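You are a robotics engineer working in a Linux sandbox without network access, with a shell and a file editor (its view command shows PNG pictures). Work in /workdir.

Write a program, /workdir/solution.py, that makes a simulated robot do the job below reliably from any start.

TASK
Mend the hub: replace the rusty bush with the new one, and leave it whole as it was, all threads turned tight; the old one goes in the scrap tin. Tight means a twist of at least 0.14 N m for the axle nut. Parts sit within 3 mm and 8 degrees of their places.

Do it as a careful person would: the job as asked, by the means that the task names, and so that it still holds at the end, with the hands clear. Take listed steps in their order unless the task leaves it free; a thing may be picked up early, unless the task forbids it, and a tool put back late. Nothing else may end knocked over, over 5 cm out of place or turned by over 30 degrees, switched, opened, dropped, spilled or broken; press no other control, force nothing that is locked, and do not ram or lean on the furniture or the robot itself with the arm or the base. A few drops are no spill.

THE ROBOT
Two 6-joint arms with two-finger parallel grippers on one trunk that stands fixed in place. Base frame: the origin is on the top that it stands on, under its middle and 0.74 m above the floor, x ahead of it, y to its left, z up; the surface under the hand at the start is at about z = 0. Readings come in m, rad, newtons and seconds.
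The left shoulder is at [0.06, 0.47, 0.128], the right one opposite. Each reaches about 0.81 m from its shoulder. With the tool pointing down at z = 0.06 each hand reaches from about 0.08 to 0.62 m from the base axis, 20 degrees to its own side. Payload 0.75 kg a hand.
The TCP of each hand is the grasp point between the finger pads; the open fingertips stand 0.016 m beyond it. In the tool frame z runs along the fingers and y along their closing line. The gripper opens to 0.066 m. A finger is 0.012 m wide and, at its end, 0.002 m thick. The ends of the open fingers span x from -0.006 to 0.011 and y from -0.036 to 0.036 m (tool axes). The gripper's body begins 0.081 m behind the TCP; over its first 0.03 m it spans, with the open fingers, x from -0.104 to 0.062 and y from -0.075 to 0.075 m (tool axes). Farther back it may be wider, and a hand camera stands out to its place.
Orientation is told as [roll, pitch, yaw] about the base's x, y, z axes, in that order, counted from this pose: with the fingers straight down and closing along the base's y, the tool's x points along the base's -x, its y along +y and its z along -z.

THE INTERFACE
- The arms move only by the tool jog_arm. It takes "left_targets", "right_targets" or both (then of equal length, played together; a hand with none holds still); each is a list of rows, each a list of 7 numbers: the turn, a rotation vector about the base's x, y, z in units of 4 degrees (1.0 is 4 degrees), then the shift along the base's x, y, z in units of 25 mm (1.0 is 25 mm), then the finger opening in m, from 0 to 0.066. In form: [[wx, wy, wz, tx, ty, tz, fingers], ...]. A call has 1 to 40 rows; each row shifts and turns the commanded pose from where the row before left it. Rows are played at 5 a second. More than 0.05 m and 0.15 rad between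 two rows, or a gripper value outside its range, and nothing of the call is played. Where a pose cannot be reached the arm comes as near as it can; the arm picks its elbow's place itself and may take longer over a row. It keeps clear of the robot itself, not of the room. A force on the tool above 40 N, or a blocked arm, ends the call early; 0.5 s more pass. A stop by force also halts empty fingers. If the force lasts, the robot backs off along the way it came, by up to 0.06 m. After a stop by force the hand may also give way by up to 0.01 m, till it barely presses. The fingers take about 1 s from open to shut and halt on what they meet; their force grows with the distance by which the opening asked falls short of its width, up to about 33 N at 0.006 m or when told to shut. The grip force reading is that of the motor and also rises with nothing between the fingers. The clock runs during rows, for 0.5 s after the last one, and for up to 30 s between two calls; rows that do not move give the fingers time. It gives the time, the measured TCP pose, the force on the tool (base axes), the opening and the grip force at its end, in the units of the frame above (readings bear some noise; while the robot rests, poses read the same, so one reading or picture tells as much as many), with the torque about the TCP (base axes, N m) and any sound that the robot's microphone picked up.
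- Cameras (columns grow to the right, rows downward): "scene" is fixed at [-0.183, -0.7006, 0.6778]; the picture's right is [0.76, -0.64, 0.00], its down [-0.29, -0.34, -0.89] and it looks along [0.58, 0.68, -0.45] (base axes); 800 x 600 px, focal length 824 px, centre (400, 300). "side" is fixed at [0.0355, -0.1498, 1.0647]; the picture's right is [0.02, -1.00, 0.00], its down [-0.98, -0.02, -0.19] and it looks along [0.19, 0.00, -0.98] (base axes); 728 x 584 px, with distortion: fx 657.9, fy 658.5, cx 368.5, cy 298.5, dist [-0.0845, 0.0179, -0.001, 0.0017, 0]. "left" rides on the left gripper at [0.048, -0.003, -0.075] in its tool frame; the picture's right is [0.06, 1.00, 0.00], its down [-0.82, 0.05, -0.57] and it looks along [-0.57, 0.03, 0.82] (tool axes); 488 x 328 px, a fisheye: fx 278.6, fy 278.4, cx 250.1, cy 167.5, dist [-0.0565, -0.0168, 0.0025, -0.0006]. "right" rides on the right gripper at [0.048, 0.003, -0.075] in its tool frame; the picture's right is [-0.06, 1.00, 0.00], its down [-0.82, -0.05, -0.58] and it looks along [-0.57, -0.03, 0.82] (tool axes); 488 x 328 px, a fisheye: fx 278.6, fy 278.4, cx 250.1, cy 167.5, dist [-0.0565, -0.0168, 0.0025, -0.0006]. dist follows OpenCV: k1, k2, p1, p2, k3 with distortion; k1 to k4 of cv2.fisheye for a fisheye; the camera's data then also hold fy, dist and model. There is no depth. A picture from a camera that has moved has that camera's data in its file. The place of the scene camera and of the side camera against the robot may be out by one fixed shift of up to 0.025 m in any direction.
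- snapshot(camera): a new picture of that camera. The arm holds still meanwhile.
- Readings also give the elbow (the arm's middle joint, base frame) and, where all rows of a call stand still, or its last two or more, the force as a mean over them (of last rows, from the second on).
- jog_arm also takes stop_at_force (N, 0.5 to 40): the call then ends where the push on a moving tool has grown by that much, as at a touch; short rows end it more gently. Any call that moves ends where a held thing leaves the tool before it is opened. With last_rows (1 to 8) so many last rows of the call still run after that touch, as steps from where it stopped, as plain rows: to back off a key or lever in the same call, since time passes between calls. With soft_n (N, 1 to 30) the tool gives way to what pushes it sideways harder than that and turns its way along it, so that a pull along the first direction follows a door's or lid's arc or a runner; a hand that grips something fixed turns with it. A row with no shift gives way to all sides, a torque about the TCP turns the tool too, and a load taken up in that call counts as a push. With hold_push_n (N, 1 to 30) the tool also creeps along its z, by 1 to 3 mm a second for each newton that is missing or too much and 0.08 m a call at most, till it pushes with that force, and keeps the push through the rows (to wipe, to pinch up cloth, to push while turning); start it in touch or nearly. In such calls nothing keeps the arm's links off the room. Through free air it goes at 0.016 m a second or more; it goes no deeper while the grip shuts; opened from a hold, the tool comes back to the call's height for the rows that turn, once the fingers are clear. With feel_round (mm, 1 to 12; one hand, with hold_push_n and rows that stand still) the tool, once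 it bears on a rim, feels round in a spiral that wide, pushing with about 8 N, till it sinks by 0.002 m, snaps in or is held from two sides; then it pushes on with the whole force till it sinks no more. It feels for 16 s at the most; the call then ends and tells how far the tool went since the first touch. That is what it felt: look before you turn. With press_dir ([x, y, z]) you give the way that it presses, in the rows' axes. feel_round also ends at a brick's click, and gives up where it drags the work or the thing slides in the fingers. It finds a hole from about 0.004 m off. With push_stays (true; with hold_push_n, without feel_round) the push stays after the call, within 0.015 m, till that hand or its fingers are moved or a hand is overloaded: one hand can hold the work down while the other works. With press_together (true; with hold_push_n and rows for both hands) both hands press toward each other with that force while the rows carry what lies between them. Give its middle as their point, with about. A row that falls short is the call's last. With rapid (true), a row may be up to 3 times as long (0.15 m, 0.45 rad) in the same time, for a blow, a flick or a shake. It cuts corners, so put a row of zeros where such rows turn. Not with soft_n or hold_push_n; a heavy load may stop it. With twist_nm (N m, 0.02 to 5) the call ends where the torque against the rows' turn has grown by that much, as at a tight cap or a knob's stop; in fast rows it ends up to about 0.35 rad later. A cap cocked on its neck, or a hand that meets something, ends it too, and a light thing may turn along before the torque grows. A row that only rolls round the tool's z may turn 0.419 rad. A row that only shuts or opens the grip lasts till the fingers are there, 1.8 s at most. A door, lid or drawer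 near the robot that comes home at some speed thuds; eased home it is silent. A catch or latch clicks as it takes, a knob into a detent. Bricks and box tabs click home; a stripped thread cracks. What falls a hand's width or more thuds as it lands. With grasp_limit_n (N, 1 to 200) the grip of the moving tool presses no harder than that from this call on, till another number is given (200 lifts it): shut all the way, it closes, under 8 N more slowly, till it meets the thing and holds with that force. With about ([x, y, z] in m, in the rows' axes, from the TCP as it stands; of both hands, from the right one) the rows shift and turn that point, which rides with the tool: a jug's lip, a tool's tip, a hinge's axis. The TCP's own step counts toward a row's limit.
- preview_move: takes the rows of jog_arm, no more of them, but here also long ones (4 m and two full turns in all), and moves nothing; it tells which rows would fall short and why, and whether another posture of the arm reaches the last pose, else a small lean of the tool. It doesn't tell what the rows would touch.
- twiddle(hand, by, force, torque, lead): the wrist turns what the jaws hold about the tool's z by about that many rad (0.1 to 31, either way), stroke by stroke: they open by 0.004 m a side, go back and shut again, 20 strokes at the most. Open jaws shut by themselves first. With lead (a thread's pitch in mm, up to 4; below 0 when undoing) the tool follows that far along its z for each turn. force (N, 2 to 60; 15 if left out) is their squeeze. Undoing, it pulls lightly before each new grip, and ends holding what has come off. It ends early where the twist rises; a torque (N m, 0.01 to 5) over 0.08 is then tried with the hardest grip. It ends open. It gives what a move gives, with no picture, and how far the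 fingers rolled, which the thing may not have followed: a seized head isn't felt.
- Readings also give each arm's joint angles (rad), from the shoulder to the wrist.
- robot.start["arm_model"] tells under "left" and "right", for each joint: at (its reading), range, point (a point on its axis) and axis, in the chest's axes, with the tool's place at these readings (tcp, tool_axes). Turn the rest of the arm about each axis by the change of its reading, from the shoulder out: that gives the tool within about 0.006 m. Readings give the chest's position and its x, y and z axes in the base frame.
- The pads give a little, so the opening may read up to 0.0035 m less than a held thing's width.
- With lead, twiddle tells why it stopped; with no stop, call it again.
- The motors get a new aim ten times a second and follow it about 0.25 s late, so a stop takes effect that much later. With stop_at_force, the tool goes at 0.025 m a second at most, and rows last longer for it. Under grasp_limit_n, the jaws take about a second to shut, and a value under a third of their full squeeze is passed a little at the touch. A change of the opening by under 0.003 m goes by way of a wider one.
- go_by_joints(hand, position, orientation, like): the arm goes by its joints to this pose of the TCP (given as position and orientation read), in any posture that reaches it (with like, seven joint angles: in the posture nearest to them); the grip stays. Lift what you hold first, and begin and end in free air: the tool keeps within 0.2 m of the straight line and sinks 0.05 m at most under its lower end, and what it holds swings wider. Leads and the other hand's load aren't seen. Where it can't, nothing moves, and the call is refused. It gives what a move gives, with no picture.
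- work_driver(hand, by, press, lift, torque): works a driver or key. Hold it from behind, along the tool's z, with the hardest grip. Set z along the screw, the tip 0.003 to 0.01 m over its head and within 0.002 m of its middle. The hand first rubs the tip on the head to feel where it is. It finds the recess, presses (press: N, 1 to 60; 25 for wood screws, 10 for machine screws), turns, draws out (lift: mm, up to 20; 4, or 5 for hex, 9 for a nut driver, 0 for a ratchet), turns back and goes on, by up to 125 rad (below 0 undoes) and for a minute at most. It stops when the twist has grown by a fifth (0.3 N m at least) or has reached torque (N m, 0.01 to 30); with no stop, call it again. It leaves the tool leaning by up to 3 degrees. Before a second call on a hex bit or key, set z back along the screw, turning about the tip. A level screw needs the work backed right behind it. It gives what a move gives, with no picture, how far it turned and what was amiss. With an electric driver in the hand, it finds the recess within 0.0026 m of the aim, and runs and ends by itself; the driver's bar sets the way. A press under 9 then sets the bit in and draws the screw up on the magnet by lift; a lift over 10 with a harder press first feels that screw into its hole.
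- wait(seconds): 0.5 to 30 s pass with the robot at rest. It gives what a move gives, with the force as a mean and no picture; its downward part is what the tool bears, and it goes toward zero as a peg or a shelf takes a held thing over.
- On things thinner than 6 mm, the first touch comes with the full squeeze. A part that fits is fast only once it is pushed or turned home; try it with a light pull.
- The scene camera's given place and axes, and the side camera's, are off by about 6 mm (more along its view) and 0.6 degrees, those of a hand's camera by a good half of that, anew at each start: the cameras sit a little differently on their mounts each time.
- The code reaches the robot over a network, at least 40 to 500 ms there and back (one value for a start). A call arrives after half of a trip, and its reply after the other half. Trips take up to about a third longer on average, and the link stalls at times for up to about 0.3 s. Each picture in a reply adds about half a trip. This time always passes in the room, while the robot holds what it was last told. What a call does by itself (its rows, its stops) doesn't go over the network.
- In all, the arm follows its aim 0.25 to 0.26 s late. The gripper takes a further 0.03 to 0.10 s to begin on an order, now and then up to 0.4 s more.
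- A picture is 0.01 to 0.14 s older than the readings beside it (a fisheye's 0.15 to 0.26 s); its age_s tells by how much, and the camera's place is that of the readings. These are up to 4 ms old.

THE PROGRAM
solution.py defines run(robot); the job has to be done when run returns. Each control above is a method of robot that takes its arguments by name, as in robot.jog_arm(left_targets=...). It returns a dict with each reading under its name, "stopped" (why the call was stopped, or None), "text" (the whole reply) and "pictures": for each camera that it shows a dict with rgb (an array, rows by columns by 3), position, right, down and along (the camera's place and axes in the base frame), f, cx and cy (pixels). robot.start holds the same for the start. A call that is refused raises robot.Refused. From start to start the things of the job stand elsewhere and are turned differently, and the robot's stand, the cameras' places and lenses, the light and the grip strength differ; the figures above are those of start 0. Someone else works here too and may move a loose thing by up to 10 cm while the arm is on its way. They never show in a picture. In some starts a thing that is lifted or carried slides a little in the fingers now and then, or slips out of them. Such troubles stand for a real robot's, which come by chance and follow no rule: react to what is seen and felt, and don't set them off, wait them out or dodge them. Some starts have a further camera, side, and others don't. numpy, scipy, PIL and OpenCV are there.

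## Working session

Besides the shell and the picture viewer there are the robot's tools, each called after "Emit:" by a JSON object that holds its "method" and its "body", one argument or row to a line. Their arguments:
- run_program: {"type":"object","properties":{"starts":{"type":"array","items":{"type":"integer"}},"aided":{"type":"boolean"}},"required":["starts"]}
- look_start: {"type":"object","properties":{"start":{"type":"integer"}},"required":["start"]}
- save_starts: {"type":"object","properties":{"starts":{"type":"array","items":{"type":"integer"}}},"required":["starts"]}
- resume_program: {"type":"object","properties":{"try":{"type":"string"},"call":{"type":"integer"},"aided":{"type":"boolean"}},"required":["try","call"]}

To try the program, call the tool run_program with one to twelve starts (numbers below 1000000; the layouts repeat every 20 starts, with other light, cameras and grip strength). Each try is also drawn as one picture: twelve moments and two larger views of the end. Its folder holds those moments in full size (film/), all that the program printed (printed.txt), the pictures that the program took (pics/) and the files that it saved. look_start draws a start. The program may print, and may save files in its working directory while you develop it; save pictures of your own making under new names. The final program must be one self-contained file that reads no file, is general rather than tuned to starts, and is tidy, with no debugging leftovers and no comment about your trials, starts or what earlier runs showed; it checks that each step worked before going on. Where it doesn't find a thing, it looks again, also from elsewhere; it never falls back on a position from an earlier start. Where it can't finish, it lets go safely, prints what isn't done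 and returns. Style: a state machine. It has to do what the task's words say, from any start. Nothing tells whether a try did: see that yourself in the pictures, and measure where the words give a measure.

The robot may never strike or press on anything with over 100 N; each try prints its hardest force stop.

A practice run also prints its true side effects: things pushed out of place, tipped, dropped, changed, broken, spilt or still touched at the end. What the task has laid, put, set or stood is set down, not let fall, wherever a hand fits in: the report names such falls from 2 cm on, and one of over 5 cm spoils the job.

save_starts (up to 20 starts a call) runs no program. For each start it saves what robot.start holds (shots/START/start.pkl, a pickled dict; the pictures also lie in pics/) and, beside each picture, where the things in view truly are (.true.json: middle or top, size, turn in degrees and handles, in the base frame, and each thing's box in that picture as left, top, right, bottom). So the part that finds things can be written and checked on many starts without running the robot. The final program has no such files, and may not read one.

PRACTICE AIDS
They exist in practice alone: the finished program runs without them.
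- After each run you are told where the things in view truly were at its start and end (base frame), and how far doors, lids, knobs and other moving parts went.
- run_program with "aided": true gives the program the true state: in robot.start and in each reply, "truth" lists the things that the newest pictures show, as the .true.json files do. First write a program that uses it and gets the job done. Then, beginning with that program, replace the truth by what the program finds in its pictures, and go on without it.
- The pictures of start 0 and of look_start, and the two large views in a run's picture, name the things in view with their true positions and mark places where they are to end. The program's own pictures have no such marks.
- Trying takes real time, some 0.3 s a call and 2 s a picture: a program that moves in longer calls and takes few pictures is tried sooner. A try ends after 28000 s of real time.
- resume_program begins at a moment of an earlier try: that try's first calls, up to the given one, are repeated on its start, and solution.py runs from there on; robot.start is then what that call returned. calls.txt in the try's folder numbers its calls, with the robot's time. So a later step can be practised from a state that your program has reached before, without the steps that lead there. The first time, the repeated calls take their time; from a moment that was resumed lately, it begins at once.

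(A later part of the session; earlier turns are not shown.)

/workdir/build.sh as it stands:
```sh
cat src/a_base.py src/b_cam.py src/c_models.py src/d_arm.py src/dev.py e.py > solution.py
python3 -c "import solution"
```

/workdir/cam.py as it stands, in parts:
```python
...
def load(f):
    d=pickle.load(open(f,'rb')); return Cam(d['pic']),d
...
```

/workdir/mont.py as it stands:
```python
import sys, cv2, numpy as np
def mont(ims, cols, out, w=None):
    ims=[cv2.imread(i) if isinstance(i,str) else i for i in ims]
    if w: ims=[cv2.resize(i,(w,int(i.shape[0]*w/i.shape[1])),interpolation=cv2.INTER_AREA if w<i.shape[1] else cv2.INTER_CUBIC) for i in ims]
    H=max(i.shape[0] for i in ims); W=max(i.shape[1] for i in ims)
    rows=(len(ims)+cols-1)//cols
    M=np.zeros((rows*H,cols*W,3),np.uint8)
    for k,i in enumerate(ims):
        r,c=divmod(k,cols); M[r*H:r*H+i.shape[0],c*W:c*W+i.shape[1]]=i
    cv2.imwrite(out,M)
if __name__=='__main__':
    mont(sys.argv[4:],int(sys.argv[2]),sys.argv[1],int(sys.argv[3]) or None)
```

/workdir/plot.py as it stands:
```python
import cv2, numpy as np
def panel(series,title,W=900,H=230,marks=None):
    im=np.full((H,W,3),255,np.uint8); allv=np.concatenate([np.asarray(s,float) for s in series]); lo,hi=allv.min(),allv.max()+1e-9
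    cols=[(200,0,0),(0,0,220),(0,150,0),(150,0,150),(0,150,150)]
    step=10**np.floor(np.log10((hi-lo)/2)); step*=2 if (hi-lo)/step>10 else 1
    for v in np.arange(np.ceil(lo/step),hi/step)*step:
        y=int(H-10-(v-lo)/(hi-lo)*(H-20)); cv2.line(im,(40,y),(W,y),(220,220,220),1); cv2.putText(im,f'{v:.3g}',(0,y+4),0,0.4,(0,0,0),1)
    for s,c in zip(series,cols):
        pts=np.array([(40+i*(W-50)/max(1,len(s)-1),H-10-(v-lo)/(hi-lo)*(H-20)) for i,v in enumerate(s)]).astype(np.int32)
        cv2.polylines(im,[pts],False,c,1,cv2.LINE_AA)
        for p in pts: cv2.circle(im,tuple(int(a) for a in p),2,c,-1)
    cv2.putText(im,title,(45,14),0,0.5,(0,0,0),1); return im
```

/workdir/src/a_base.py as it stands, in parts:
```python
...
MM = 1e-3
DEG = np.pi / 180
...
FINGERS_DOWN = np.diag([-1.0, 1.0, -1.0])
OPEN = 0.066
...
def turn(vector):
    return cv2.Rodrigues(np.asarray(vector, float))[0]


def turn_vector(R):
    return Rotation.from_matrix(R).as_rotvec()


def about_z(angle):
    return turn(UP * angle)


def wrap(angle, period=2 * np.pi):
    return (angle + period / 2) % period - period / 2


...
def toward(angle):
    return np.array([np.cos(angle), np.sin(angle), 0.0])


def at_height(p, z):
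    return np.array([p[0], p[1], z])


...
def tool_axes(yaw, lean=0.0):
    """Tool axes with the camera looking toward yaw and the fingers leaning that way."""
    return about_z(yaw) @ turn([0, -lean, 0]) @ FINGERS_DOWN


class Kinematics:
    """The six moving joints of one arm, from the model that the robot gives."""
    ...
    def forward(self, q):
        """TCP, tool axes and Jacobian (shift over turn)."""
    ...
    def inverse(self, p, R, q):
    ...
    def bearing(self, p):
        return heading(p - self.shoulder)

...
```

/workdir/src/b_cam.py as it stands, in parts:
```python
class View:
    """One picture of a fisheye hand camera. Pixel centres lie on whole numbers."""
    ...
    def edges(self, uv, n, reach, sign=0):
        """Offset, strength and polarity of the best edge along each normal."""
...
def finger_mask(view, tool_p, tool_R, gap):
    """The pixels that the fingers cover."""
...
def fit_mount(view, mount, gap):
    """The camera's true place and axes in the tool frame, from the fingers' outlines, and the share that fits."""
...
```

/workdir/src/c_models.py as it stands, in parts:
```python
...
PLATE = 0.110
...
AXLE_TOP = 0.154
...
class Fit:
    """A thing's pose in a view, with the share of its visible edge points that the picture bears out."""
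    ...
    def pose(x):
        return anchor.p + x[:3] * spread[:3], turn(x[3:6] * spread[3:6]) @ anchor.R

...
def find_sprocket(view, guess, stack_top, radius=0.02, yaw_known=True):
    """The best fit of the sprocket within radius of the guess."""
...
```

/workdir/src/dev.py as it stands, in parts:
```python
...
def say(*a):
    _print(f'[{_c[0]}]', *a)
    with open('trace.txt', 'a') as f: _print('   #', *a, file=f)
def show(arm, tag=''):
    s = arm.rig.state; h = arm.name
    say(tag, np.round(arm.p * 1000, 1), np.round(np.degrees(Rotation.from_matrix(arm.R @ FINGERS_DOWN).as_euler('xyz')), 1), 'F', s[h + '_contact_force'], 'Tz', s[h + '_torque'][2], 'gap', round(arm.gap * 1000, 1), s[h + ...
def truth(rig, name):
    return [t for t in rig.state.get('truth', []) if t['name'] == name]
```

View /workdir/v/a.png

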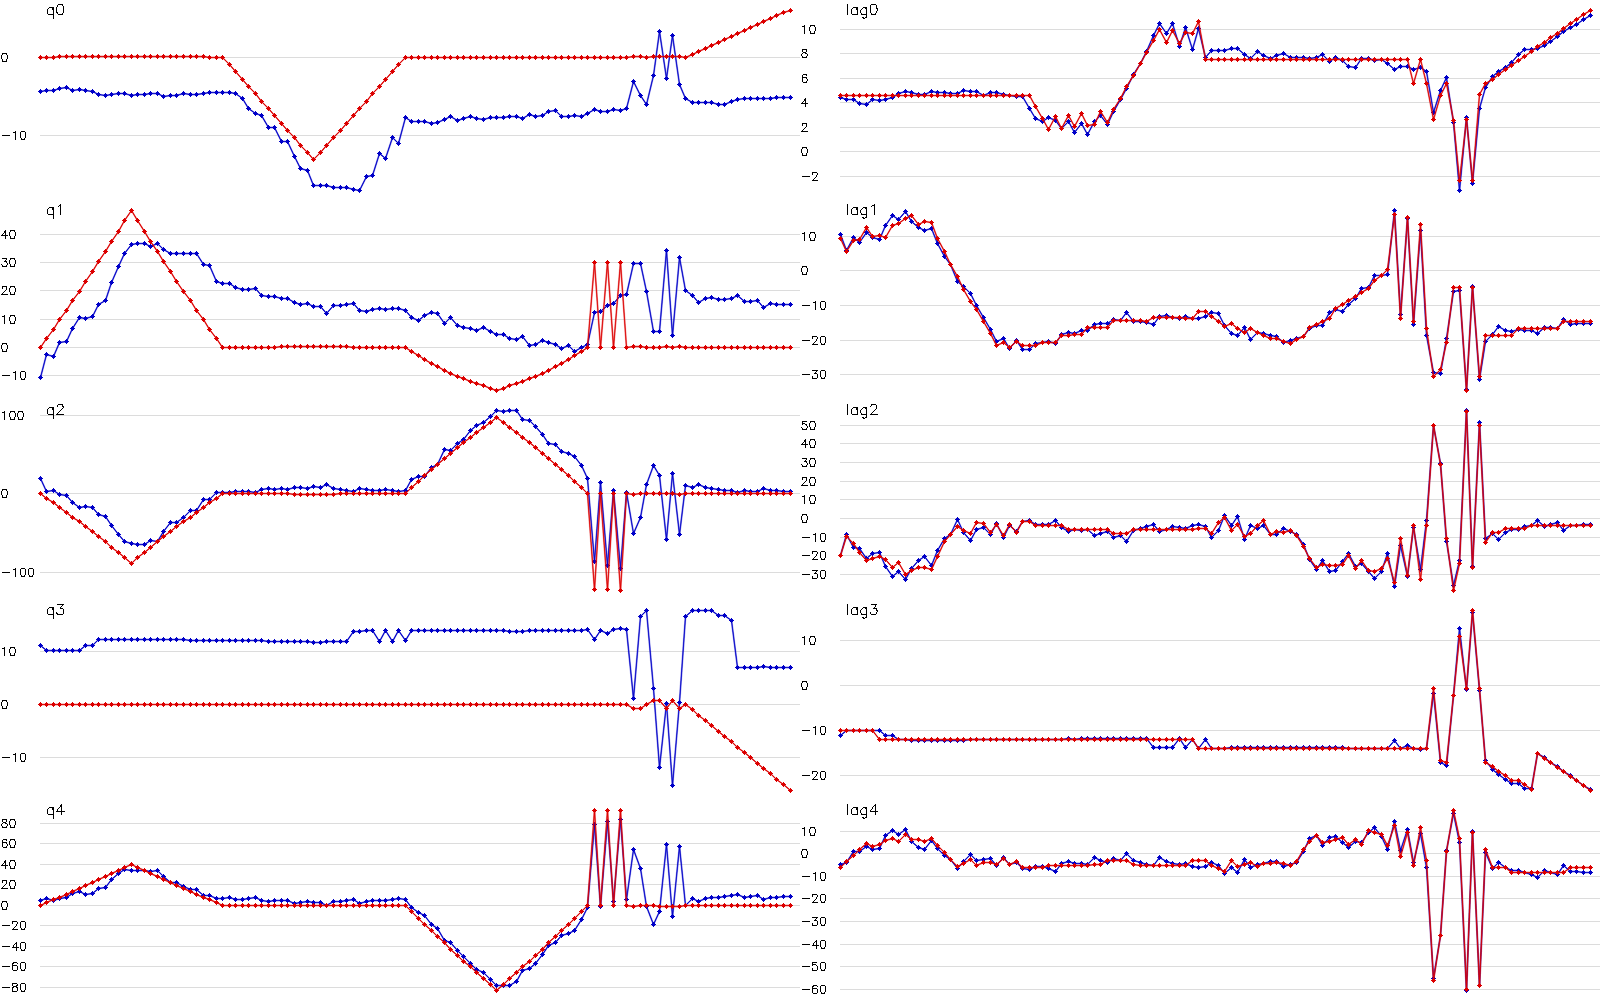

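```bash
cd /workdir; cat runs/004_start13/trace.txt | cut -c1-220 | head -70; sed -n 1,30p runs/004_start13/calls.txt | cut -c1-200; python3 - <<'E'
import pickle
s=pickle.load(open('shots/0/start.pkl','rb'))
print(s.keys()); print(s['text'][:3000])
E
```

```text
   # mount [ 2.1406  0.4664 -0.3917] 1.0
   # mount [-3.3166 -0.5863  5.0372] 1.0
1 2.7 jog_ r [ 281.3 -303.3  283.1] [ 0.5  0.1 28.7] F [6.3, 5.3, 5.6] Tz -0.03 gap 66.1 0.1    
2 5.3 jog_ l [302.   85.5 216.3] [ -0.8   0.5 -57.7] F [-5.9, 9.8, -3.7] Tz 0.02 gap 66.0 0.2    
3 6.5 jog_ l [302.4  84.7 216.2] [ -0.8   0.5 -57.7] F [-6.3, 9.5, -3.3] Tz 0.03 gap 66.0 0.0    
4 6.5 snap l [302.4  84.7 216.2] [ -0.8   0.5 -57.7] F [-6.3, 9.5, -3.3] Tz 0.03 gap 66.0 0.0   {'taken': ''} snap0
   # fit [-2.7848 -9.2172  1.5643] [-1.5966 -1.4002 -1.4459] 0.92 183
5 8.8 jog_ l [322.3  59.8 180.4] [  0.8  -0.2 -33.7] F [-4.6, 7.8, -1.1] Tz 0.01 gap 40.0 0.1    
6 10.0 jog_ l [321.1  58.  179.7] [ -0.   -0.1 -34.1] F [4.6, -6.4, 4.2] Tz 0.01 gap 40.0 0.0    
7 11.2 jog_ l [320.5  59.8 179.6] [ -0.1   0.5 -33.9] F [2.5, -5.3, 2.2] Tz 0.0 gap 40.0 0.0    
8 12.4 jog_ l [322.7  59.3 178.7] [  0.1  -0.1 -34.1] F [5.0, -9.1, 4.7] Tz 0.02 gap 40.0 0.0    
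   #  [322.7  59.3 178.7] [  0.1  -0.1 -34.1] F [5.0, -9.1, 4.7] Tz 0.02 gap 40.0 0.0 
9 13.6 jog_ l [322.7  59.3 178.7] [  0.1  -0.1 -34.2] F [4.9, -8.9, 3.3] Tz -0.04 gap 40.0 0.0    
10 13.6 snap l [322.7  59.3 178.7] [  0.1  -0.1 -34.2] F [4.9, -8.9, 3.3] Tz -0.04 gap 40.0 0.0   {'taken': ''} snap1
   # fit [ 0.3365 -0.5461 -0.5306] [ 0.1772 -0.1205 -0.0577] 0.94 154
11 15.5 jog_ l [320.1  59.9 181. ] [  0.4   0.1 -33.6] F [-6.1, 10.6, -4.0] Tz -0.01 gap 40.0 0.0    
   # mv [320.1  59.9 181. ] [  0.4   0.1 -33.6] F [-6.1, 10.6, -4.0] Tz -0.01 gap 40.0 0.0 
12 16.7 jog_ l [321.4  57.3 180.8] [ -0.7  -0.2 -34.1] F [1.0, -1.8, 4.6] Tz 0.02 gap 40.0 0.0    
   # mv [321.4  57.3 180.8] [ -0.7  -0.2 -34.1] F [1.0, -1.8, 4.6] Tz 0.02 gap 40.0 0.0 
13 17.9 jog_ l [321.1  60.  180. ] [  0.3   0.1 -34.1] F [0.5, 0.3, 0.5] Tz -0.01 gap 40.0 0.0    
   # mv [321.1  60.  180. ] [  0.3   0.1 -34.1] F [0.5, 0.3, 0.5] Tz -0.01 gap 40.0 0.0 
14 19.1 jog_ l [320.7  58.9 180.6] [  0.    0.1 -33.7] F [-6.8, 10.5, -3.4] Tz 0.0 gap 40.0 0.1    
   # mv [320.7  58.9 180.6] [  0.    0.1 -33.7] F [-6.8, 10.5, -3.4] Tz 0.0 gap 40.0 0.1 
15 21.0 jog_ l [320.5  59.3 153.9] [ -0.    0.1 -34.6] F [4.5, -6.6, 4.2] Tz 0.02 gap 40.0 0.1    
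   # dn [320.5  59.3 153.9] [ -0.    0.1 -34.6] F [4.5, -6.6, 4.2] Tz 0.02 gap 40.0 0.1 
16 22.4 jog_ l [320.3  59.9 156.5] [  0.1   0.3 -33.8] F [-2.9, 4.6, -4.8] Tz -0.02 gap 40.0 0.1    
   # dn [320.3  59.9 156.5] [  0.1   0.3 -33.8] F [-2.9, 4.6, -4.8] Tz -0.02 gap 40.0 0.1 
17 23.6 jog_ l [321.4  57.9 161.5] [ -0.1  -0.2 -34.2] F [-4.8, 6.8, -4.5] Tz 0.01 gap 40.0 0.0    
   # dn [321.4  57.9 161.5] [ -0.1  -0.2 -34.2] F [-4.8, 6.8, -4.5] Tz 0.01 gap 40.0 0.0 
18 24.8 jog_ l [322.2  56.7 161.1] [ -0.3  -0.6 -33.9] F [4.1, -5.6, 3.8] Tz -0.02 gap 40.0 0.1    
   # dn [322.2  56.7 161.1] [ -0.3  -0.6 -33.9] F [4.1, -5.6, 3.8] Tz -0.02 gap 40.0 0.1 
19 26.0 jog_ l [322.2  56.8 160.9] [ -0.3  -0.6 -33.9] F [2.8, -6.0, 2.8] Tz -0.03 gap 40.0 0.1    
20 26.0 snap l [322.2  56.8 160.9] [ -0.3  -0.6 -33.9] F [2.8, -6.0, 2.8] Tz -0.03 gap 40.0 0.1   {'taken': ''} snap2
   # fit [-0.0479  0.0883 -0.4993] [-0.1878  0.0053  0.0656] 0.91 139
21 27.9 jog_ l [319.8  58.9 154.2] [ -0.1   0.4 -34. ] F [5.7, -9.5, 3.2] Tz 0.07 gap 40.0 0.1    
22 29.1 jog_ l [321.4  60.7 154.2] [  0.2   0.4 -34. ] F [1.2, -2.0, -4.8] Tz 0.01 gap 40.0 0.0    
23 30.3 jog_ l [320.8  59.3 158.6] [ -0.1   0.4 -34. ] F [0.3, 0.6, -5.2] Tz -0.01 gap 40.0 0.0    
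24 31.5 jog_ l [322.4  57.8 157.8] [  0.1  -0.3 -33.9] F [7.7, -12.6, 3.1] Tz -0.01 gap 40.0 0.2    
   #  [322.4  57.8 157.8] [  0.1  -0.3 -33.9] F [7.7, -12.6, 3.1] Tz -0.01 gap 40.0 0.2 
25 33.2 jog_ l [322.4  58.  157.8] [  0.1  -0.5 -33.9] F [3.6, -6.5, -0.9] Tz 0.0 gap 17.9 24.5    
   # shut [322.4  58.  157.8] [  0.1  -0.5 -33.9] F [3.6, -6.5, -0.9] Tz 0.0 gap 17.9 24.5 
26 34.4 jog_ l [322.4  58.  157.8] [  0.1  -0.5 -33.9] F [4.0, -6.4, -0.8] Tz 0.0 gap 17.9 24.1    
27 34.4 snap l [322.4  58.  157.8] [  0.1  -0.5 -33.9] F [4.0, -6.4, -0.8] Tz 0.0 gap 17.9 24.1   {'taken': ''} snap3
28 84.7 twid l [320.8  60.5 150.6] [ -0.1   0.1 118. ] F [0.7, -3.2, 1.5] Tz -0.05 gap 21.4 13.7 {'by': -6.28, 'lead': -1.5} the arm has no room for the strokes {'fingers rolled': -2.321, 'strokes': 5} 
   # : [0.0421, -0.4814, 0.4339]

   # tw [320.8  60.5 150.6] [ -0.1   0.1 118. ] F [0.7, -3.2, 1.5] Tz -0.05 gap 21.4 13.7 the arm has no room for the strokes
29 85.8 jog_ l [320.8  60.5 150.6] [ -0.1   0.1 118. ] F [0.3, -2.5, 1.6] Tz -0.02 gap 20.9 23.8    
30 85.8 snap l [320.8  60.5 150.6] [ -0.1   0.1 118. ] F [0.3, -2.5, 1.6] Tz -0.02 gap 20.9 23.8   {'taken': ''} snap4
   # [{'name': 'axle nut', 'centre': [0.321, 0.059, 0.145], 'size': [0.022, 0.019, 0.011], 'yaw': 37.0, 'tilt': 0, 'foot_top_z': [0.139, 0.15]}]
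31 153.8 twid l [321.5  59.3 150. ] [-0.  -0.5 92.8] F [-4.4, 7.6, -2.9] Tz 0.0 gap 54.3 0.0 {'by': -6.28, 'lead': -1.5}  {'fingers rolled': -3.875, 'strokes': 5} 
   # : [0.0421, -0.4814, 0.4339]

   # tw [321.5  59.3 150. ] [-0.  -0.5 92.8] F [-4.4, 7.6, -2.9] Tz 0.0 gap 54.3 0.0 
32 155.6 jog_ l [321.8  58.8 150.1] [-0.1 -0.2 92.8] F [-1.3, 2.9, 0.9] Tz 0.05 gap 20.9 24.1    
33 155.6 snap l [321.8  58.8 150.1] [-0.1 -0.2 92.8] F [-1.3, 2.9, 0.9] Tz 0.05 gap 20.9 24.1   {'taken': ''} snap5
   # [{'name': 'axle nut', 'centre': [0.321, 0.059, 0.146], 'size': [0.022, 0.019, 0.011], 'yaw': -106.0, 'tilt': 0, 'foot_top_z': [0.14, 0.151]}]
34 222.8 twid l [321.   61.1 149. ] [  0.4  -0.9 118.3] F [1.1, -2.9, 1.3] Tz 0.03 gap 53.9 0.0 {'by': -6.28, 'lead': -1.5}  {'fingers rolled': -2.147, 'strokes': 5} 
   # : [0.0421, -0.4814, 0.4339]

   # tw [321.   61.1 149. ] [  0.4  -0.9 118.3] F [1.1, -2.9, 1.3] Tz 0.03 gap 53.9 0.0 
35 224.4 jog_ l [321.1  61.1 149. ] [  0.4  -0.9 118.3] F [0.8, -1.2, 0.7] Tz 0.02 gap 20.9 24.7    
36 224.4 snap l [321.1  61.1 149. ] [  0.4  -0.9 118.3] F [0.8, -1.2, 0.7] Tz 0.02 gap 20.9 24.7   {'taken': ''} snap6
   # [{'name': 'axle nut', 'centre': [0.321, 0.059, 0.146], 'size': [0.022, 0.019, 0.011], 'yaw': -4.0, 'tilt': 0, 'foot_top_z': [0.141, 0.152]}]
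1 2.7 s jog_arm
2 5.3 s jog_arm
3 6.5 s jog_arm
4 6.9 s snapshot
5 8.8 s jog_arm
6 10.0 s jog_arm
7 11.2 s jog_arm
8 12.4 s jog_arm
9 13.6 s jog_arm
10 14.0 s snapshot
11 15.5 s jog_arm
12 16.7 s jog_arm
13 17.9 s jog_arm
14 19.1 s jog_arm
15 21.0 s jog_arm
16 22.4 s jog_arm
17 23.6 s jog_arm
18 24.8 s jog_arm
19 26.0 s jog_arm
20 26.4 s snapshot
21 27.9 s jog_arm
22 29.1 s jog_arm
23 30.3 s jog_arm
24 31.5 s jog_arm
25 33.2 s jog_arm
26 34.4 s jog_arm
27 34.9 s snapshot
28 84.7 s twiddle
29 85.8 s jog_arm
30 86.3 s snapshot
dict_keys(['stopped', 'text', 'time', 'left_position', 'left_orientation', 'left_contact_force', 'left_torque', 'left_finger_gap', 'left_grip_force', 'left_joint angles', 'left_elbow', 'right_position', 'right_orientation', 'right_contact_force', 'right_torque', 'right_finger_gap', 'right_grip_force', 'right_joint angles', 'right_elbow', 'chest position', 'chest axes', 'pictures', 'arm_model'])
time: 0.0
left_position: [0.2982, 0.1904, 0.3096]
left_orientation: [0.012, 0.009, -0.002]
left_contact_force: [0.1, 0.2, 0.2]
left_torque: [-0.03, -0.03, -0.03]
left_finger_gap: 0.0658
left_grip_force: 0.1
left_joint angles: [0.866, 0.08, 0.0, 1.196, 0.0, 1.881, 0.862]
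left_elbow: [0.1149, 0.4067, 0.4234]
right_position: [0.3008, -0.4698, 0.3252]
right_orientation: [-0.002, 0.011, 0.004]
right_contact_force: [0.6, 0.6, -0.3]
right_torque: [0.0, 0.01, -0.02]
right_finger_gap: 0.066
right_grip_force: 0.0
right_joint angles: [0.002, -0.333, 0.0, 1.587, -0.002, 1.901, -0.003]
right_elbow: [0.0167, -0.4714, 0.4328]
chest position: [-0.0001, -0.0, 0.1279]
chest axes: [[1.0, 0.0, 0.0], [0.0, 1.0, 0.0], [0.0, 0.0, 1.0]]
```

```bash
cd /workdir; cat > src/d_arm.py <<'E'


class Arm:
    """One arm. Poses given to it and told by it are true ones: the readings with a correction from the camera.

    Each joint sticks within a band round its command. The arm keeps track of the commanded pose (aim) and learns
    the edges of these bands as it moves, so that it can lead each joint by just what its friction takes.
    """

    BAND = np.array([0.003, 0.009, 0.007, 0.006, 0.005, 0.004])

    def __init__(self, rig, name):
        self.rig, self.name = rig, name
        self.kin = Kinematics(rig.state, name)
        self.shift, self.twist = np.zeros(3), np.eye(3)
        self.opening = min(OPEN, self.gap + 0.0005)
        self.aim = p, R = self.read()
        self.edges = np.stack([-self.BAND, self.BAND])
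        self.ways = np.zeros(6)
        view = View(rig.state['pictures'][name])
        self.told_mount = self.mount = (R.T @ (view.p - p), R.T @ view.R)

    def value(self, key):
        return self.rig.state[self.name + '_' + key]

    def read(self):
        axes = Rotation.from_euler('xyz', self.value('orientation')).as_matrix() @ FINGERS_DOWN
        return np.array(self.value('position')), axes

    @property
    def p(self):
        return self.read()[0] + self.shift

    @property
    def R(self):
        return self.twist @ self.read()[1]

    @property
    def gap(self):
        return self.value('finger_gap')

    @property
    def q(self):
        return self.kin.inverse(*self.read(), np.array(self.value('joint angles'))[self.kin.used])

    def look(self):
        """A new picture, with the camera where it truly is as far as known, and the fingers masked."""
        view = View(self.rig.call('snapshot', camera=self.name)['pictures'][self.name])
        view.tool_p, view.tool_R = self.p, self.R
        view.p, view.R = view.tool_p + view.tool_R @ self.mount[0], view.tool_R @ self.mount[1]
        view.clear &= ~finger_mask(view, view.tool_p, view.tool_R, self.gap)
        return view

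    def correct(self, seen, true):
        """Take over the correction under which a thing seen at one pose lies at its true pose."""
        change = true.R @ seen.R.T
        p = true.p + change @ (self.p - seen.p)
        self.twist, self.shift = change @ self.twist, p - self.read()[0]

    def run_rows(self, poses, **options):
        """Command these poses (as read, not corrected) one row after the other."""
        rows = []
        for p, R in poses:
            step = np.r_[turn_vector(R @ self.aim[1].T) / (4 * DEG), (p - self.aim[0]) / 0.025]
            rows.append([float(v) for v in step] + [self.opening])
            self.aim = p, R
        reply = self.rig.call('jog_arm', **{self.name + '_targets': rows}, **options)
        if reply['stopped']:
            self.aim = self.read()
        return reply

    def line(self, a, b, speed):
        spin = turn_vector(b[1] @ a[1].T)
        count = int(np.clip(np.ceil(max(np.linalg.norm(b[0] - a[0]) / speed, np.linalg.norm(spin) / 0.13)), 1, 34))
        return [(a[0] + (b[0] - a[0]) * k / count, turn(spin * k / count) @ a[1]) for k in range(1, count + 1)]

    def offset(self, pose, q, change):
        """The pose that lies by a small change of the joints off the given one, which has the joints q."""
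        step = self.kin.forward(q)[2] @ change
        return pose[0] + step[:3], turn(step[3:]) @ pose[1]

    def travel(self, p, R):
        """Go by the joints, which also makes the commanded pose known exactly."""
        self.aim = p - self.shift, self.twist.T @ R
        angles = Rotation.from_matrix(self.aim[1] @ FINGERS_DOWN).as_euler('xyz')
        return self.rig.call('go_by_joints', hand=self.name, position=self.aim[0].tolist(), orientation=angles.tolist())

    def move(self, p, R=None, speed=0.03, **options):
        """One straight move that leads each joint by its friction and leaves it in the middle of its band."""
        here, there = self.read(), (p - self.shift, self.twist.T @ (self.R if R is None else R))
        q = self.q
        goal = self.kin.inverse(*there, q)
        way = np.where(np.abs(goal - q) > 0.001, np.sign(goal - q), 0)
        middle = self.edges.mean(0)
        lead = middle + way * (self.edges[1] - middle)
        path = self.line(here, there, speed)
        poses = [self.offset(pose, q + (goal - q) * k / len(path), lead) for k, pose in enumerate([here] + path)]
        reply = self.run_rows(poses + poses[-1:] * 2 + [self.offset(there, goal, middle)], **options)
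        if not reply['stopped']:
            self.learn(q, self.q, goal + lead, way)
        return reply

    def learn(self, before, after, command, way):
        for j in np.flatnonzero(way):
            side = int(way[j] > 0)
            change = command[j] - after[j] - self.edges[side, j]
            if (after[j] - before[j]) * way[j] > 0.002:
                self.edges[side, j] += 0.7 * change
            else:
                self.edges[side, j] += max(change * way[j], 0.001) * way[j]
            self.edges[1 - side, j] = self.edges[side, j] - way[j] * np.clip(
                self.edges[1, j] - self.edges[0, j], self.BAND[j] * 0.5, self.BAND[j] * 5)

    def roll(self, angle, **options):
        """Turn the last joint alone."""
        p, R = self.aim
        count = int(np.ceil(abs(angle) / 0.4))
        return self.run_rows([(p, R @ about_z(-angle * k / count)) for k in range(1, count + 1)], **options)

    def settle(self, p, R, within=0.5 * MM, tries=4, **options):
        for _ in range(tries):
            self.move(p, R, **options)
            if np.linalg.norm(self.p - p) < within and np.linalg.norm(turn_vector(R @ self.R.T)) < 0.5 * DEG:
                return True
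        return False

    def fingers(self, opening, **options):
        self.opening = float(np.clip(opening, 0, OPEN))
        return self.run_rows([self.aim] * 2, **options)


class Rig:
    def __init__(self, robot):
        self.robot = robot
        self.state = dict(robot.start)
        self.left, self.right = Arm(self, 'left'), Arm(self, 'right')

    def call(self, control, **arguments):
        reply = getattr(self.robot, control)(**arguments)
        self.state.update(reply)
        return reply
E
cat > e.py <<'E'


def run(robot):
    rig = Rig(robot); L, Rr = rig.left, rig.right
    Rr.travel(np.array([0.28, -0.40, 0.28]), tool_axes(0.3))
    say(rig.state['text'])
    log = []
    def rec(tag, goal=None):
        q = L.q; qc = L.kin.inverse(*L.aim, q)
        log.append(dict(tag=tag, t=rig.state['time'], q=q, qc=qc, p=L.read()[0], R=L.read()[1], cp=L.aim[0], goal=goal, edges=L.edges.copy(), F=L.value('contact_force'), raw=L.value('joint angles'), stopped=rig.state['stopped']))
    p0 = np.array([0.40, 0.06, 0.17]); az = L.kin.bearing(p0); R0 = tool_axes(az)
    L.travel(p0, R0); rec('start', p0)
    for w in (-2.0, 1, 1, 1, 1, -4, 4, -4, 2):
        L.roll(w); rec('roll', p0)
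    rng = np.random.default_rng(0)
    for i in range(14):
        p = p0 + rng.normal(size=3) * [3, 3, 10] * MM * (1 if i % 2 else 0.3)
        for k in range(3):
            L.move(p, R0); rec('move', p)
    for w in (-2.0, 1, 1, 1, 1, -4, 4, -4, 2):
        L.roll(w); rec('roll', p)
    p0 = np.array([0.33, 0.06, 0.17])
    for i in range(10):
        p = p0 + rng.normal(size=3) * [3, 3, 10] * MM * (1 if i % 2 else 0.3)
        for k in range(3):
            L.move(p, R0); rec('move', p)
    pickle.dump(log, open('log.pkl', 'wb'))
E
./build.sh 2>&1 || bash build.sh
```

```text
bash: line 214: ./build.sh: Permission denied
```

Emit:
{"method": "run_program", "body": {
  "starts": [14]
}}

```text
start 14: the program ran to its end; ended at 161 s after 92 calls; force stops 0; side effects: none; picture: runs/007_start14/film.png
truly, at the start (base frame, m): rear wheel hub middle [0.316, -0.073, 0.083], turned -99.0 degrees; bush middle [0.254, 0.079, 0.024], turned -39.0 degrees; gold sprocket middle [0.316, -0.073, 0.105], turned -99.0 degrees; axle spacer middle [0.316, -0.073, 0.132], turned -99.0 degrees; axle nut middle [0.316, -0.073, 0.144], turned -99.0 degrees; tin top [0.37, 0.212, 0.016], turned -91.0 degrees; grey job board middle [0.337, 0.028, 0.01], turned -91.0 degrees; scrap tin middle [0.37, 0.212, 0.027], turned -91.0 degrees; rear hub leaflet middle [0.594, 0.014, 0.133], turned -90.0 degrees
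truly, at the end (base frame, m): rear wheel hub middle [0.316, -0.073, 0.083], turned -99.0 degrees; bush middle [0.254, 0.079, 0.024], turned -39.0 degrees; gold sprocket middle [0.316, -0.073, 0.105], turned -99.0 degrees; axle spacer middle [0.316, -0.073, 0.132], turned -99.0 degrees; axle nut middle [0.316, -0.073, 0.144], turned -99.0 degrees; tin top [0.37, 0.212, 0.016], turned -91.0 degrees; grey job board middle [0.337, 0.028, 0.01], turned -91.0 degrees; scrap tin middle [0.37, 0.212, 0.027], turned -91.0 degrees; brake pad carton middle [0.285, -0.48, 0.011], turned -90.0 degrees; spark plug carton middle [0.215, -0.48, 0.012], turned -90.0 degrees; rear hub leaflet middle [0.594, 0.014, 0.133], turned -90.0 degrees; fork seal carton middle [0.368, -0.48, 0.01], turned -90.0 degrees; green flat box left back ear middle [0.264, -0.589, 0.002], turned to 0.0 degrees (shut 90.0, open 0.0); green flat box left lid wing middle [0.368, -0.599, 0.002], turned to 0.0 degrees (shut 90.0, open 0.0); green flat box left side middle [0.159, -0.589, 0.002], turned to 0.0 degrees (shut 90.0, open 0.0); green flat box left front ear middle [0.051, -0.589, 0.002], turned to -0.0 degrees (shut 90.0, open 0.0)
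truly, parts that move: green flat box left back ear turns from 90 (shut) to 0 (open) degrees: 0 at the start, 0 to 0 on the way, 0 at the end; green flat box left lid wing turns from 90 (shut) to 0 (open) degrees: 0 at the start, 0 to 0 on the way, 0 at the end; green flat box left side turns from 90 (shut) to 0 (open) degrees: 0 at the start, 0 to 0 on the way, 0 at the end; green flat box left front ear turns from 90 (shut) to 0 (open) degrees: -0 at the start, -0 to -0 on the way, -0 at the end
[1] time: 1.7
left_position: [0.2755, 0.0849, 0.3093]
left_orientation: [0.01, 0.009, -0.005]
left_contact_force: [-3.7, 6.1, -5.6]
left_torque: [-0.29, -0.13, 0.02]
left_finger_gap: 0.066
left_grip_force: 0.1
left_joint angles: [1.059, 0.407, 0.0, 0.721, 0.003, 2.03, 1.054]
left_elbow: [0.1449, 0.3172, 0.379]
right_position: [0.2813, -0.3988, 0.2764]
right_orientation: [0.0, 0.019, 0.299]
right_contact_force: [6.3, 2.9, 3.8]
right_torque: [-0.03, 0.26, 0.02]
right_finger_gap: 0.0663
right_grip_force: 0.0
right_joint angles: [0.311, -0.393, 0.0, 1.801, 0.0, 1.751, 0.012]
right_elbow: [0.0036, -0.4899, 0.4295]
chest position: [0.0001, 0.0001, 0.128]
chest axes: [[1.0, -0.0001, 0.0], [0.0001, 1.0, 0.0], [0.0, 0.0, 1.0]]
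```

```bash
cd /workdir; chmod +x build.sh; cat > t4.py <<'E'
import pickle, numpy as np, cv2, sys
from plot import panel
from mont import mont
log=pickle.load(open(sys.argv[1]+'/log.pkl','rb'))
p=np.array([l['p'] for l in log]); g=np.array([l['goal'] for l in log])
az=np.arctan2(0.06-0.47,0.4-0.06)
u=np.array([np.cos(az),np.sin(az),0]); v=np.array([-np.sin(az),np.cos(az),0]); z=np.array([0,0,1.])
ims=[]
for n,a in (('u',u),('v',v),('z',z)):
    ims.append(panel([np.clip((p-g)@a*1000,-10,10)],'err '+n,W=800,H=200))
ims.append(panel([np.array([l['R'][:,2] for l in log])@u*1000,np.array([l['R'][:,2] for l in log])@v*1000],'tilt mrad',W=800,H=200))
e=np.array([l['edges'] for l in log])*1000
for j in range(6):
    ims.append(panel([e[:,0,j],e[:,1,j],np.array([l['qc'][j]-l['q'][j] for l in log])*1000],f'edges {j}',W=800,H=200))
mont(ims,2,'v/a.png')
print([ (i,l['tag']) for i,l in enumerate(log) if i==0 or log[i-1]['tag']!=l['tag']])
E
python3 t4.py runs/007_start14
```

```text
[(0, 'start'), (1, 'roll'), (10, 'move'), (52, 'roll'), (61, 'move')]
```

View /workdir/v/a.png

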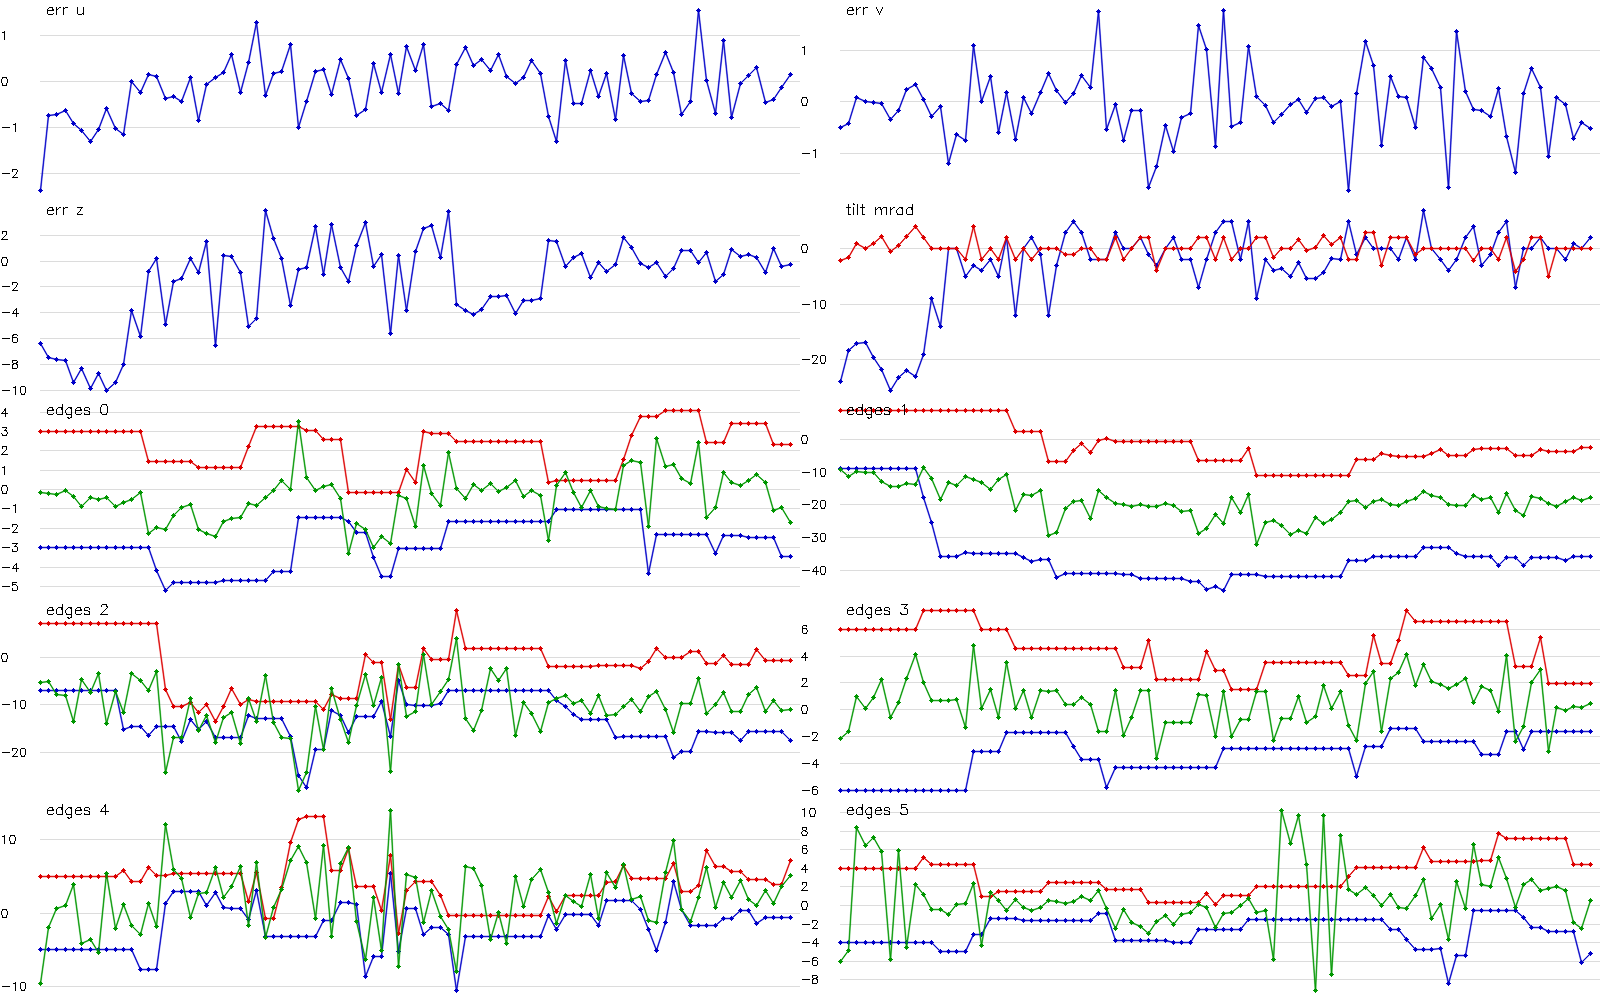

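```bash
cd /workdir; sed -i 's/        self.edges = np.stack(\[-self.BAND, self.BAND\])/        self.edges = self.SAG + np.stack([-self.BAND, self.BAND])/; s/    BAND = np.array(.*/    BAND = np.array([0.0025, 0.015, 0.006, 0.004, 0.003, 0.003])\n    SAG = np.array([0, -0.018, -0.009, 0, 0.001, 0])/' src/d_arm.py
cat >> src/dev.py <<'E'
def true_fit(rig, name, z):
    t = truth(rig, name)[0]
    return Fit([t['centre'][0], t['centre'][1], z], about_z(t['yaw'] * DEG))
def tell(rig, *names):
    for n in names:
        for t in truth(rig, n): say(n, t['centre'], 'yaw', t['yaw'], 'tilt', t.get('tilt'), t.get('foot_top_z'))
E
cat > e.py <<'E'


def run(robot):
    rig = Rig(robot); L, Rr = rig.left, rig.right
    for a in (L, Rr):
        v = View(rig.state['pictures'][a.name]); a.mount, share = fit_mount(v, a.told_mount, a.gap)
    hub = true_fit(rig, 'gold sprocket', PLATE)
    Rr.travel(np.array([0.28, -0.40, 0.28]), tool_axes(0.3))
    az = L.kin.bearing(hub.p)
    L.travel(at_height(hub.p - 0.03 * toward(az), 0.22), tool_axes(az))
    def relook(r=0.02):
        v = L.look(); f = find_sprocket(v, hub, AXLE_TOP - PLATE, r)
        say('fit', (f.p - hub.p) * 1000, turn_vector(f.R @ hub.R.T) / DEG, round(f.share, 2), f.count)
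        if f.share > 0.6: L.correct(f, hub)
    relook()
    L.opening = 0.04
    yaw = az + wrap(hub.yaw - az, np.pi / 3)
    L.move(at_height(hub.p, 0.18), tool_axes(yaw)); relook(0.006)
    L.settle(at_height(hub.p, 0.158), tool_axes(yaw), 1 * MM); relook(0.006)
    L.settle(at_height(hub.p, 0.158), tool_axes(yaw), 1 * MM); show(L)
    def joint(): return L.value('joint angles')[6]
    say('joint', joint())
    L.roll(-2 * np.pi / 3); say('joint', joint())
    z = 0.158
    for k in range(14):
        L.fingers(0); show(L, 'shut')
        room = 2.9 + joint() if k == 0 else 5 * np.pi / 3
        L.roll(room); show(L, 'turned'); say('joint', joint())
        L.look(); tell(rig, 'axle nut')
        t = truth(rig, 'axle nut')
        if t and t[0]['foot_top_z'][0] > 0.1515: break
        L.fingers(0.034)
        L.roll(-5 * np.pi / 3)
        if t: z = t[0]['foot_top_z'][0] + 0.019
        show(L, 'back')
        if np.linalg.norm(L.p - at_height(hub.p, z)) > 1.5 * MM:
            L.move(at_height(hub.p, z))
E
./build.sh
```

```text
(no output)
```

Emit:
{"method": "run_program", "body": {
  "starts": [13],
  "aided": true
}}

```text
start 13: the program crashed; ended at 28 s after 17 calls; force stops 0; side effects: none; picture: runs/008_start13/film.png
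truly, at the start (base frame, m): rear wheel hub middle [0.321, 0.059, 0.083], turned -94.0 degrees; bush middle [0.256, 0.188, 0.024], turned 72.0 degrees; gold sprocket middle [0.321, 0.059, 0.105], turned -94.0 degrees; axle spacer middle [0.321, 0.059, 0.132], turned -94.0 degrees; axle nut middle [0.321, 0.059, 0.144], turned -94.0 degrees; tin top [0.349, 0.226, 0.016], turned 104.0 degrees; scrap tin middle [0.349, 0.226, 0.027], turned 104.0 degrees; grey job board middle [0.345, 0.027, 0.01], turned -89.0 degrees; orange t-shirt middle [0.458, 0.447, 0.044], its own corners (two of the hem, then the upper outer ends) [[0.552, 0.455, 0.003], [0.448, 0.429, 0.002], [0.539, 0.576, 0.012], [0.527, 0.388, 0.001]], the middle of its top edge [0.348, 0.479, 0.005], 12% lying open; rear hub leaflet middle [0.609, 0.025, 0.133], turned -90.0 degrees
truly, at the end (base frame, m): rear wheel hub middle [0.321, 0.059, 0.083], turned -94.0 degrees; bush middle [0.256, 0.188, 0.024], turned 72.0 degrees; gold sprocket middle [0.321, 0.059, 0.105], turned -94.0 degrees; axle spacer middle [0.321, 0.059, 0.132], turned -94.0 degrees; axle nut middle [0.321, 0.059, 0.145], turned -25.0 degrees; tin top [0.349, 0.226, 0.016], turned 104.0 degrees; grey job board middle [0.345, 0.027, 0.01], turned -89.0 degrees; scrap tin middle [0.349, 0.226, 0.027], turned 104.0 degrees; brake pad carton middle [0.285, -0.48, 0.011], turned -90.0 degrees; spark plug carton middle [0.215, -0.48, 0.012], turned -90.0 degrees; fork seal carton middle [0.368, -0.48, 0.01], turned -90.0 degrees; rear hub leaflet middle [0.609, 0.025, 0.133], turned -90.0 degrees; green flat box left back ear middle [0.264, -0.59, 0.002], turned to 0.0 degrees (shut 90.0, open 0.0); green flat box left lid wing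 middle [0.368, -0.6, 0.002], turned to 0.0 degrees (shut 90.0, open 0.0); green flat box left side middle [0.158, -0.589, 0.002], turned to 0.0 degrees (shut 90.0, open 0.0); green flat box back wall middle [0.264, -0.71, 0.002], turned to -0.0 degrees (shut 90.0, open 0.0)
truly, parts that move: green flat box left back ear turns from 90 (shut) to 0 (open) degrees: 0 at the start, 0 to 0 on the way, 0 at the end; green flat box left lid wing turns from 90 (shut) to 0 (open) degrees: 0 at the start, 0 to 0 on the way, 0 at the end; green flat box left side turns from 90 (shut) to 0 (open) degrees: 0 at the start, 0 to 0 on the way, 0 at the end; green flat box back wall turns from 90 (shut) to 0 (open) degrees: -0 at the start, -0 to -0 on the way, -0 at the end
[3] fit [-3.3963 -8.3976  1.4249] [-1.4612 -1.2593 -1.4991] 0.92 184
[5] fit [ 0.6089 -1.5106 -0.5796] [-0.0401 -0.2319  0.0542] 0.93 152
[8] fit [ 0.0633  0.4182 -0.2561] [-0.0174  0.0507 -0.0004] 0.91 139
[10]  [320.2  59.3 158.1] [  0.    0.  -34.1] F [1.8, -3.3, -0.4] Tz -0.01 gap 40.1 0.1 
[10] joint 0.401
[11] joint -1.689
[12] shut [321.   58.3 158.5] [   0.3    0.  -154.2] F [-1.7, 3.3, -0.3] Tz -0.05 gap 18.2 24.0 
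[13] turned [321.6  57.8 158.7] [  0.3  -0.4 -85.3] F [-2.5, 3.6, -1.1] Tz 0.02 gap 18.2 24.0 
[13] joint -0.49
[14] axle nut [0.321, 0.059, 0.145] yaw -25.0 tilt 0 [0.139, 0.15]
[16] back [318.7  58.8 158.6] [ -0.3  -0.2 127.4] F [-1.6, 3.5, -3.2] Tz 0.04 gap 34.1 0.1 
Traceback (most recent call last):
  File "solution.py", line 613, in run
    L.move(at_height(hub.p, z))
    ~~~~~~^^^^^^^^^^^^^^^^^^^^^
  File "solution.py", line 492, in move
    reply = self.run_rows(poses + poses[-1:] * 2 + [self.offset(there, goal, middle)], **options)
  File "solution.py", line 461, in run_rows
    reply = self.rig.call('jog_arm', **{self.name + '_targets': rows}, **options)
  File "solution.py", line 552, in _dev_call
    r = _call(self, control, **a); _c[0] += 1
  File "solution.py", line 533, in call
    reply = getattr(self.robot, control)(**arguments)
Refused: row 1 steps farther than a row can; nothing moved
```

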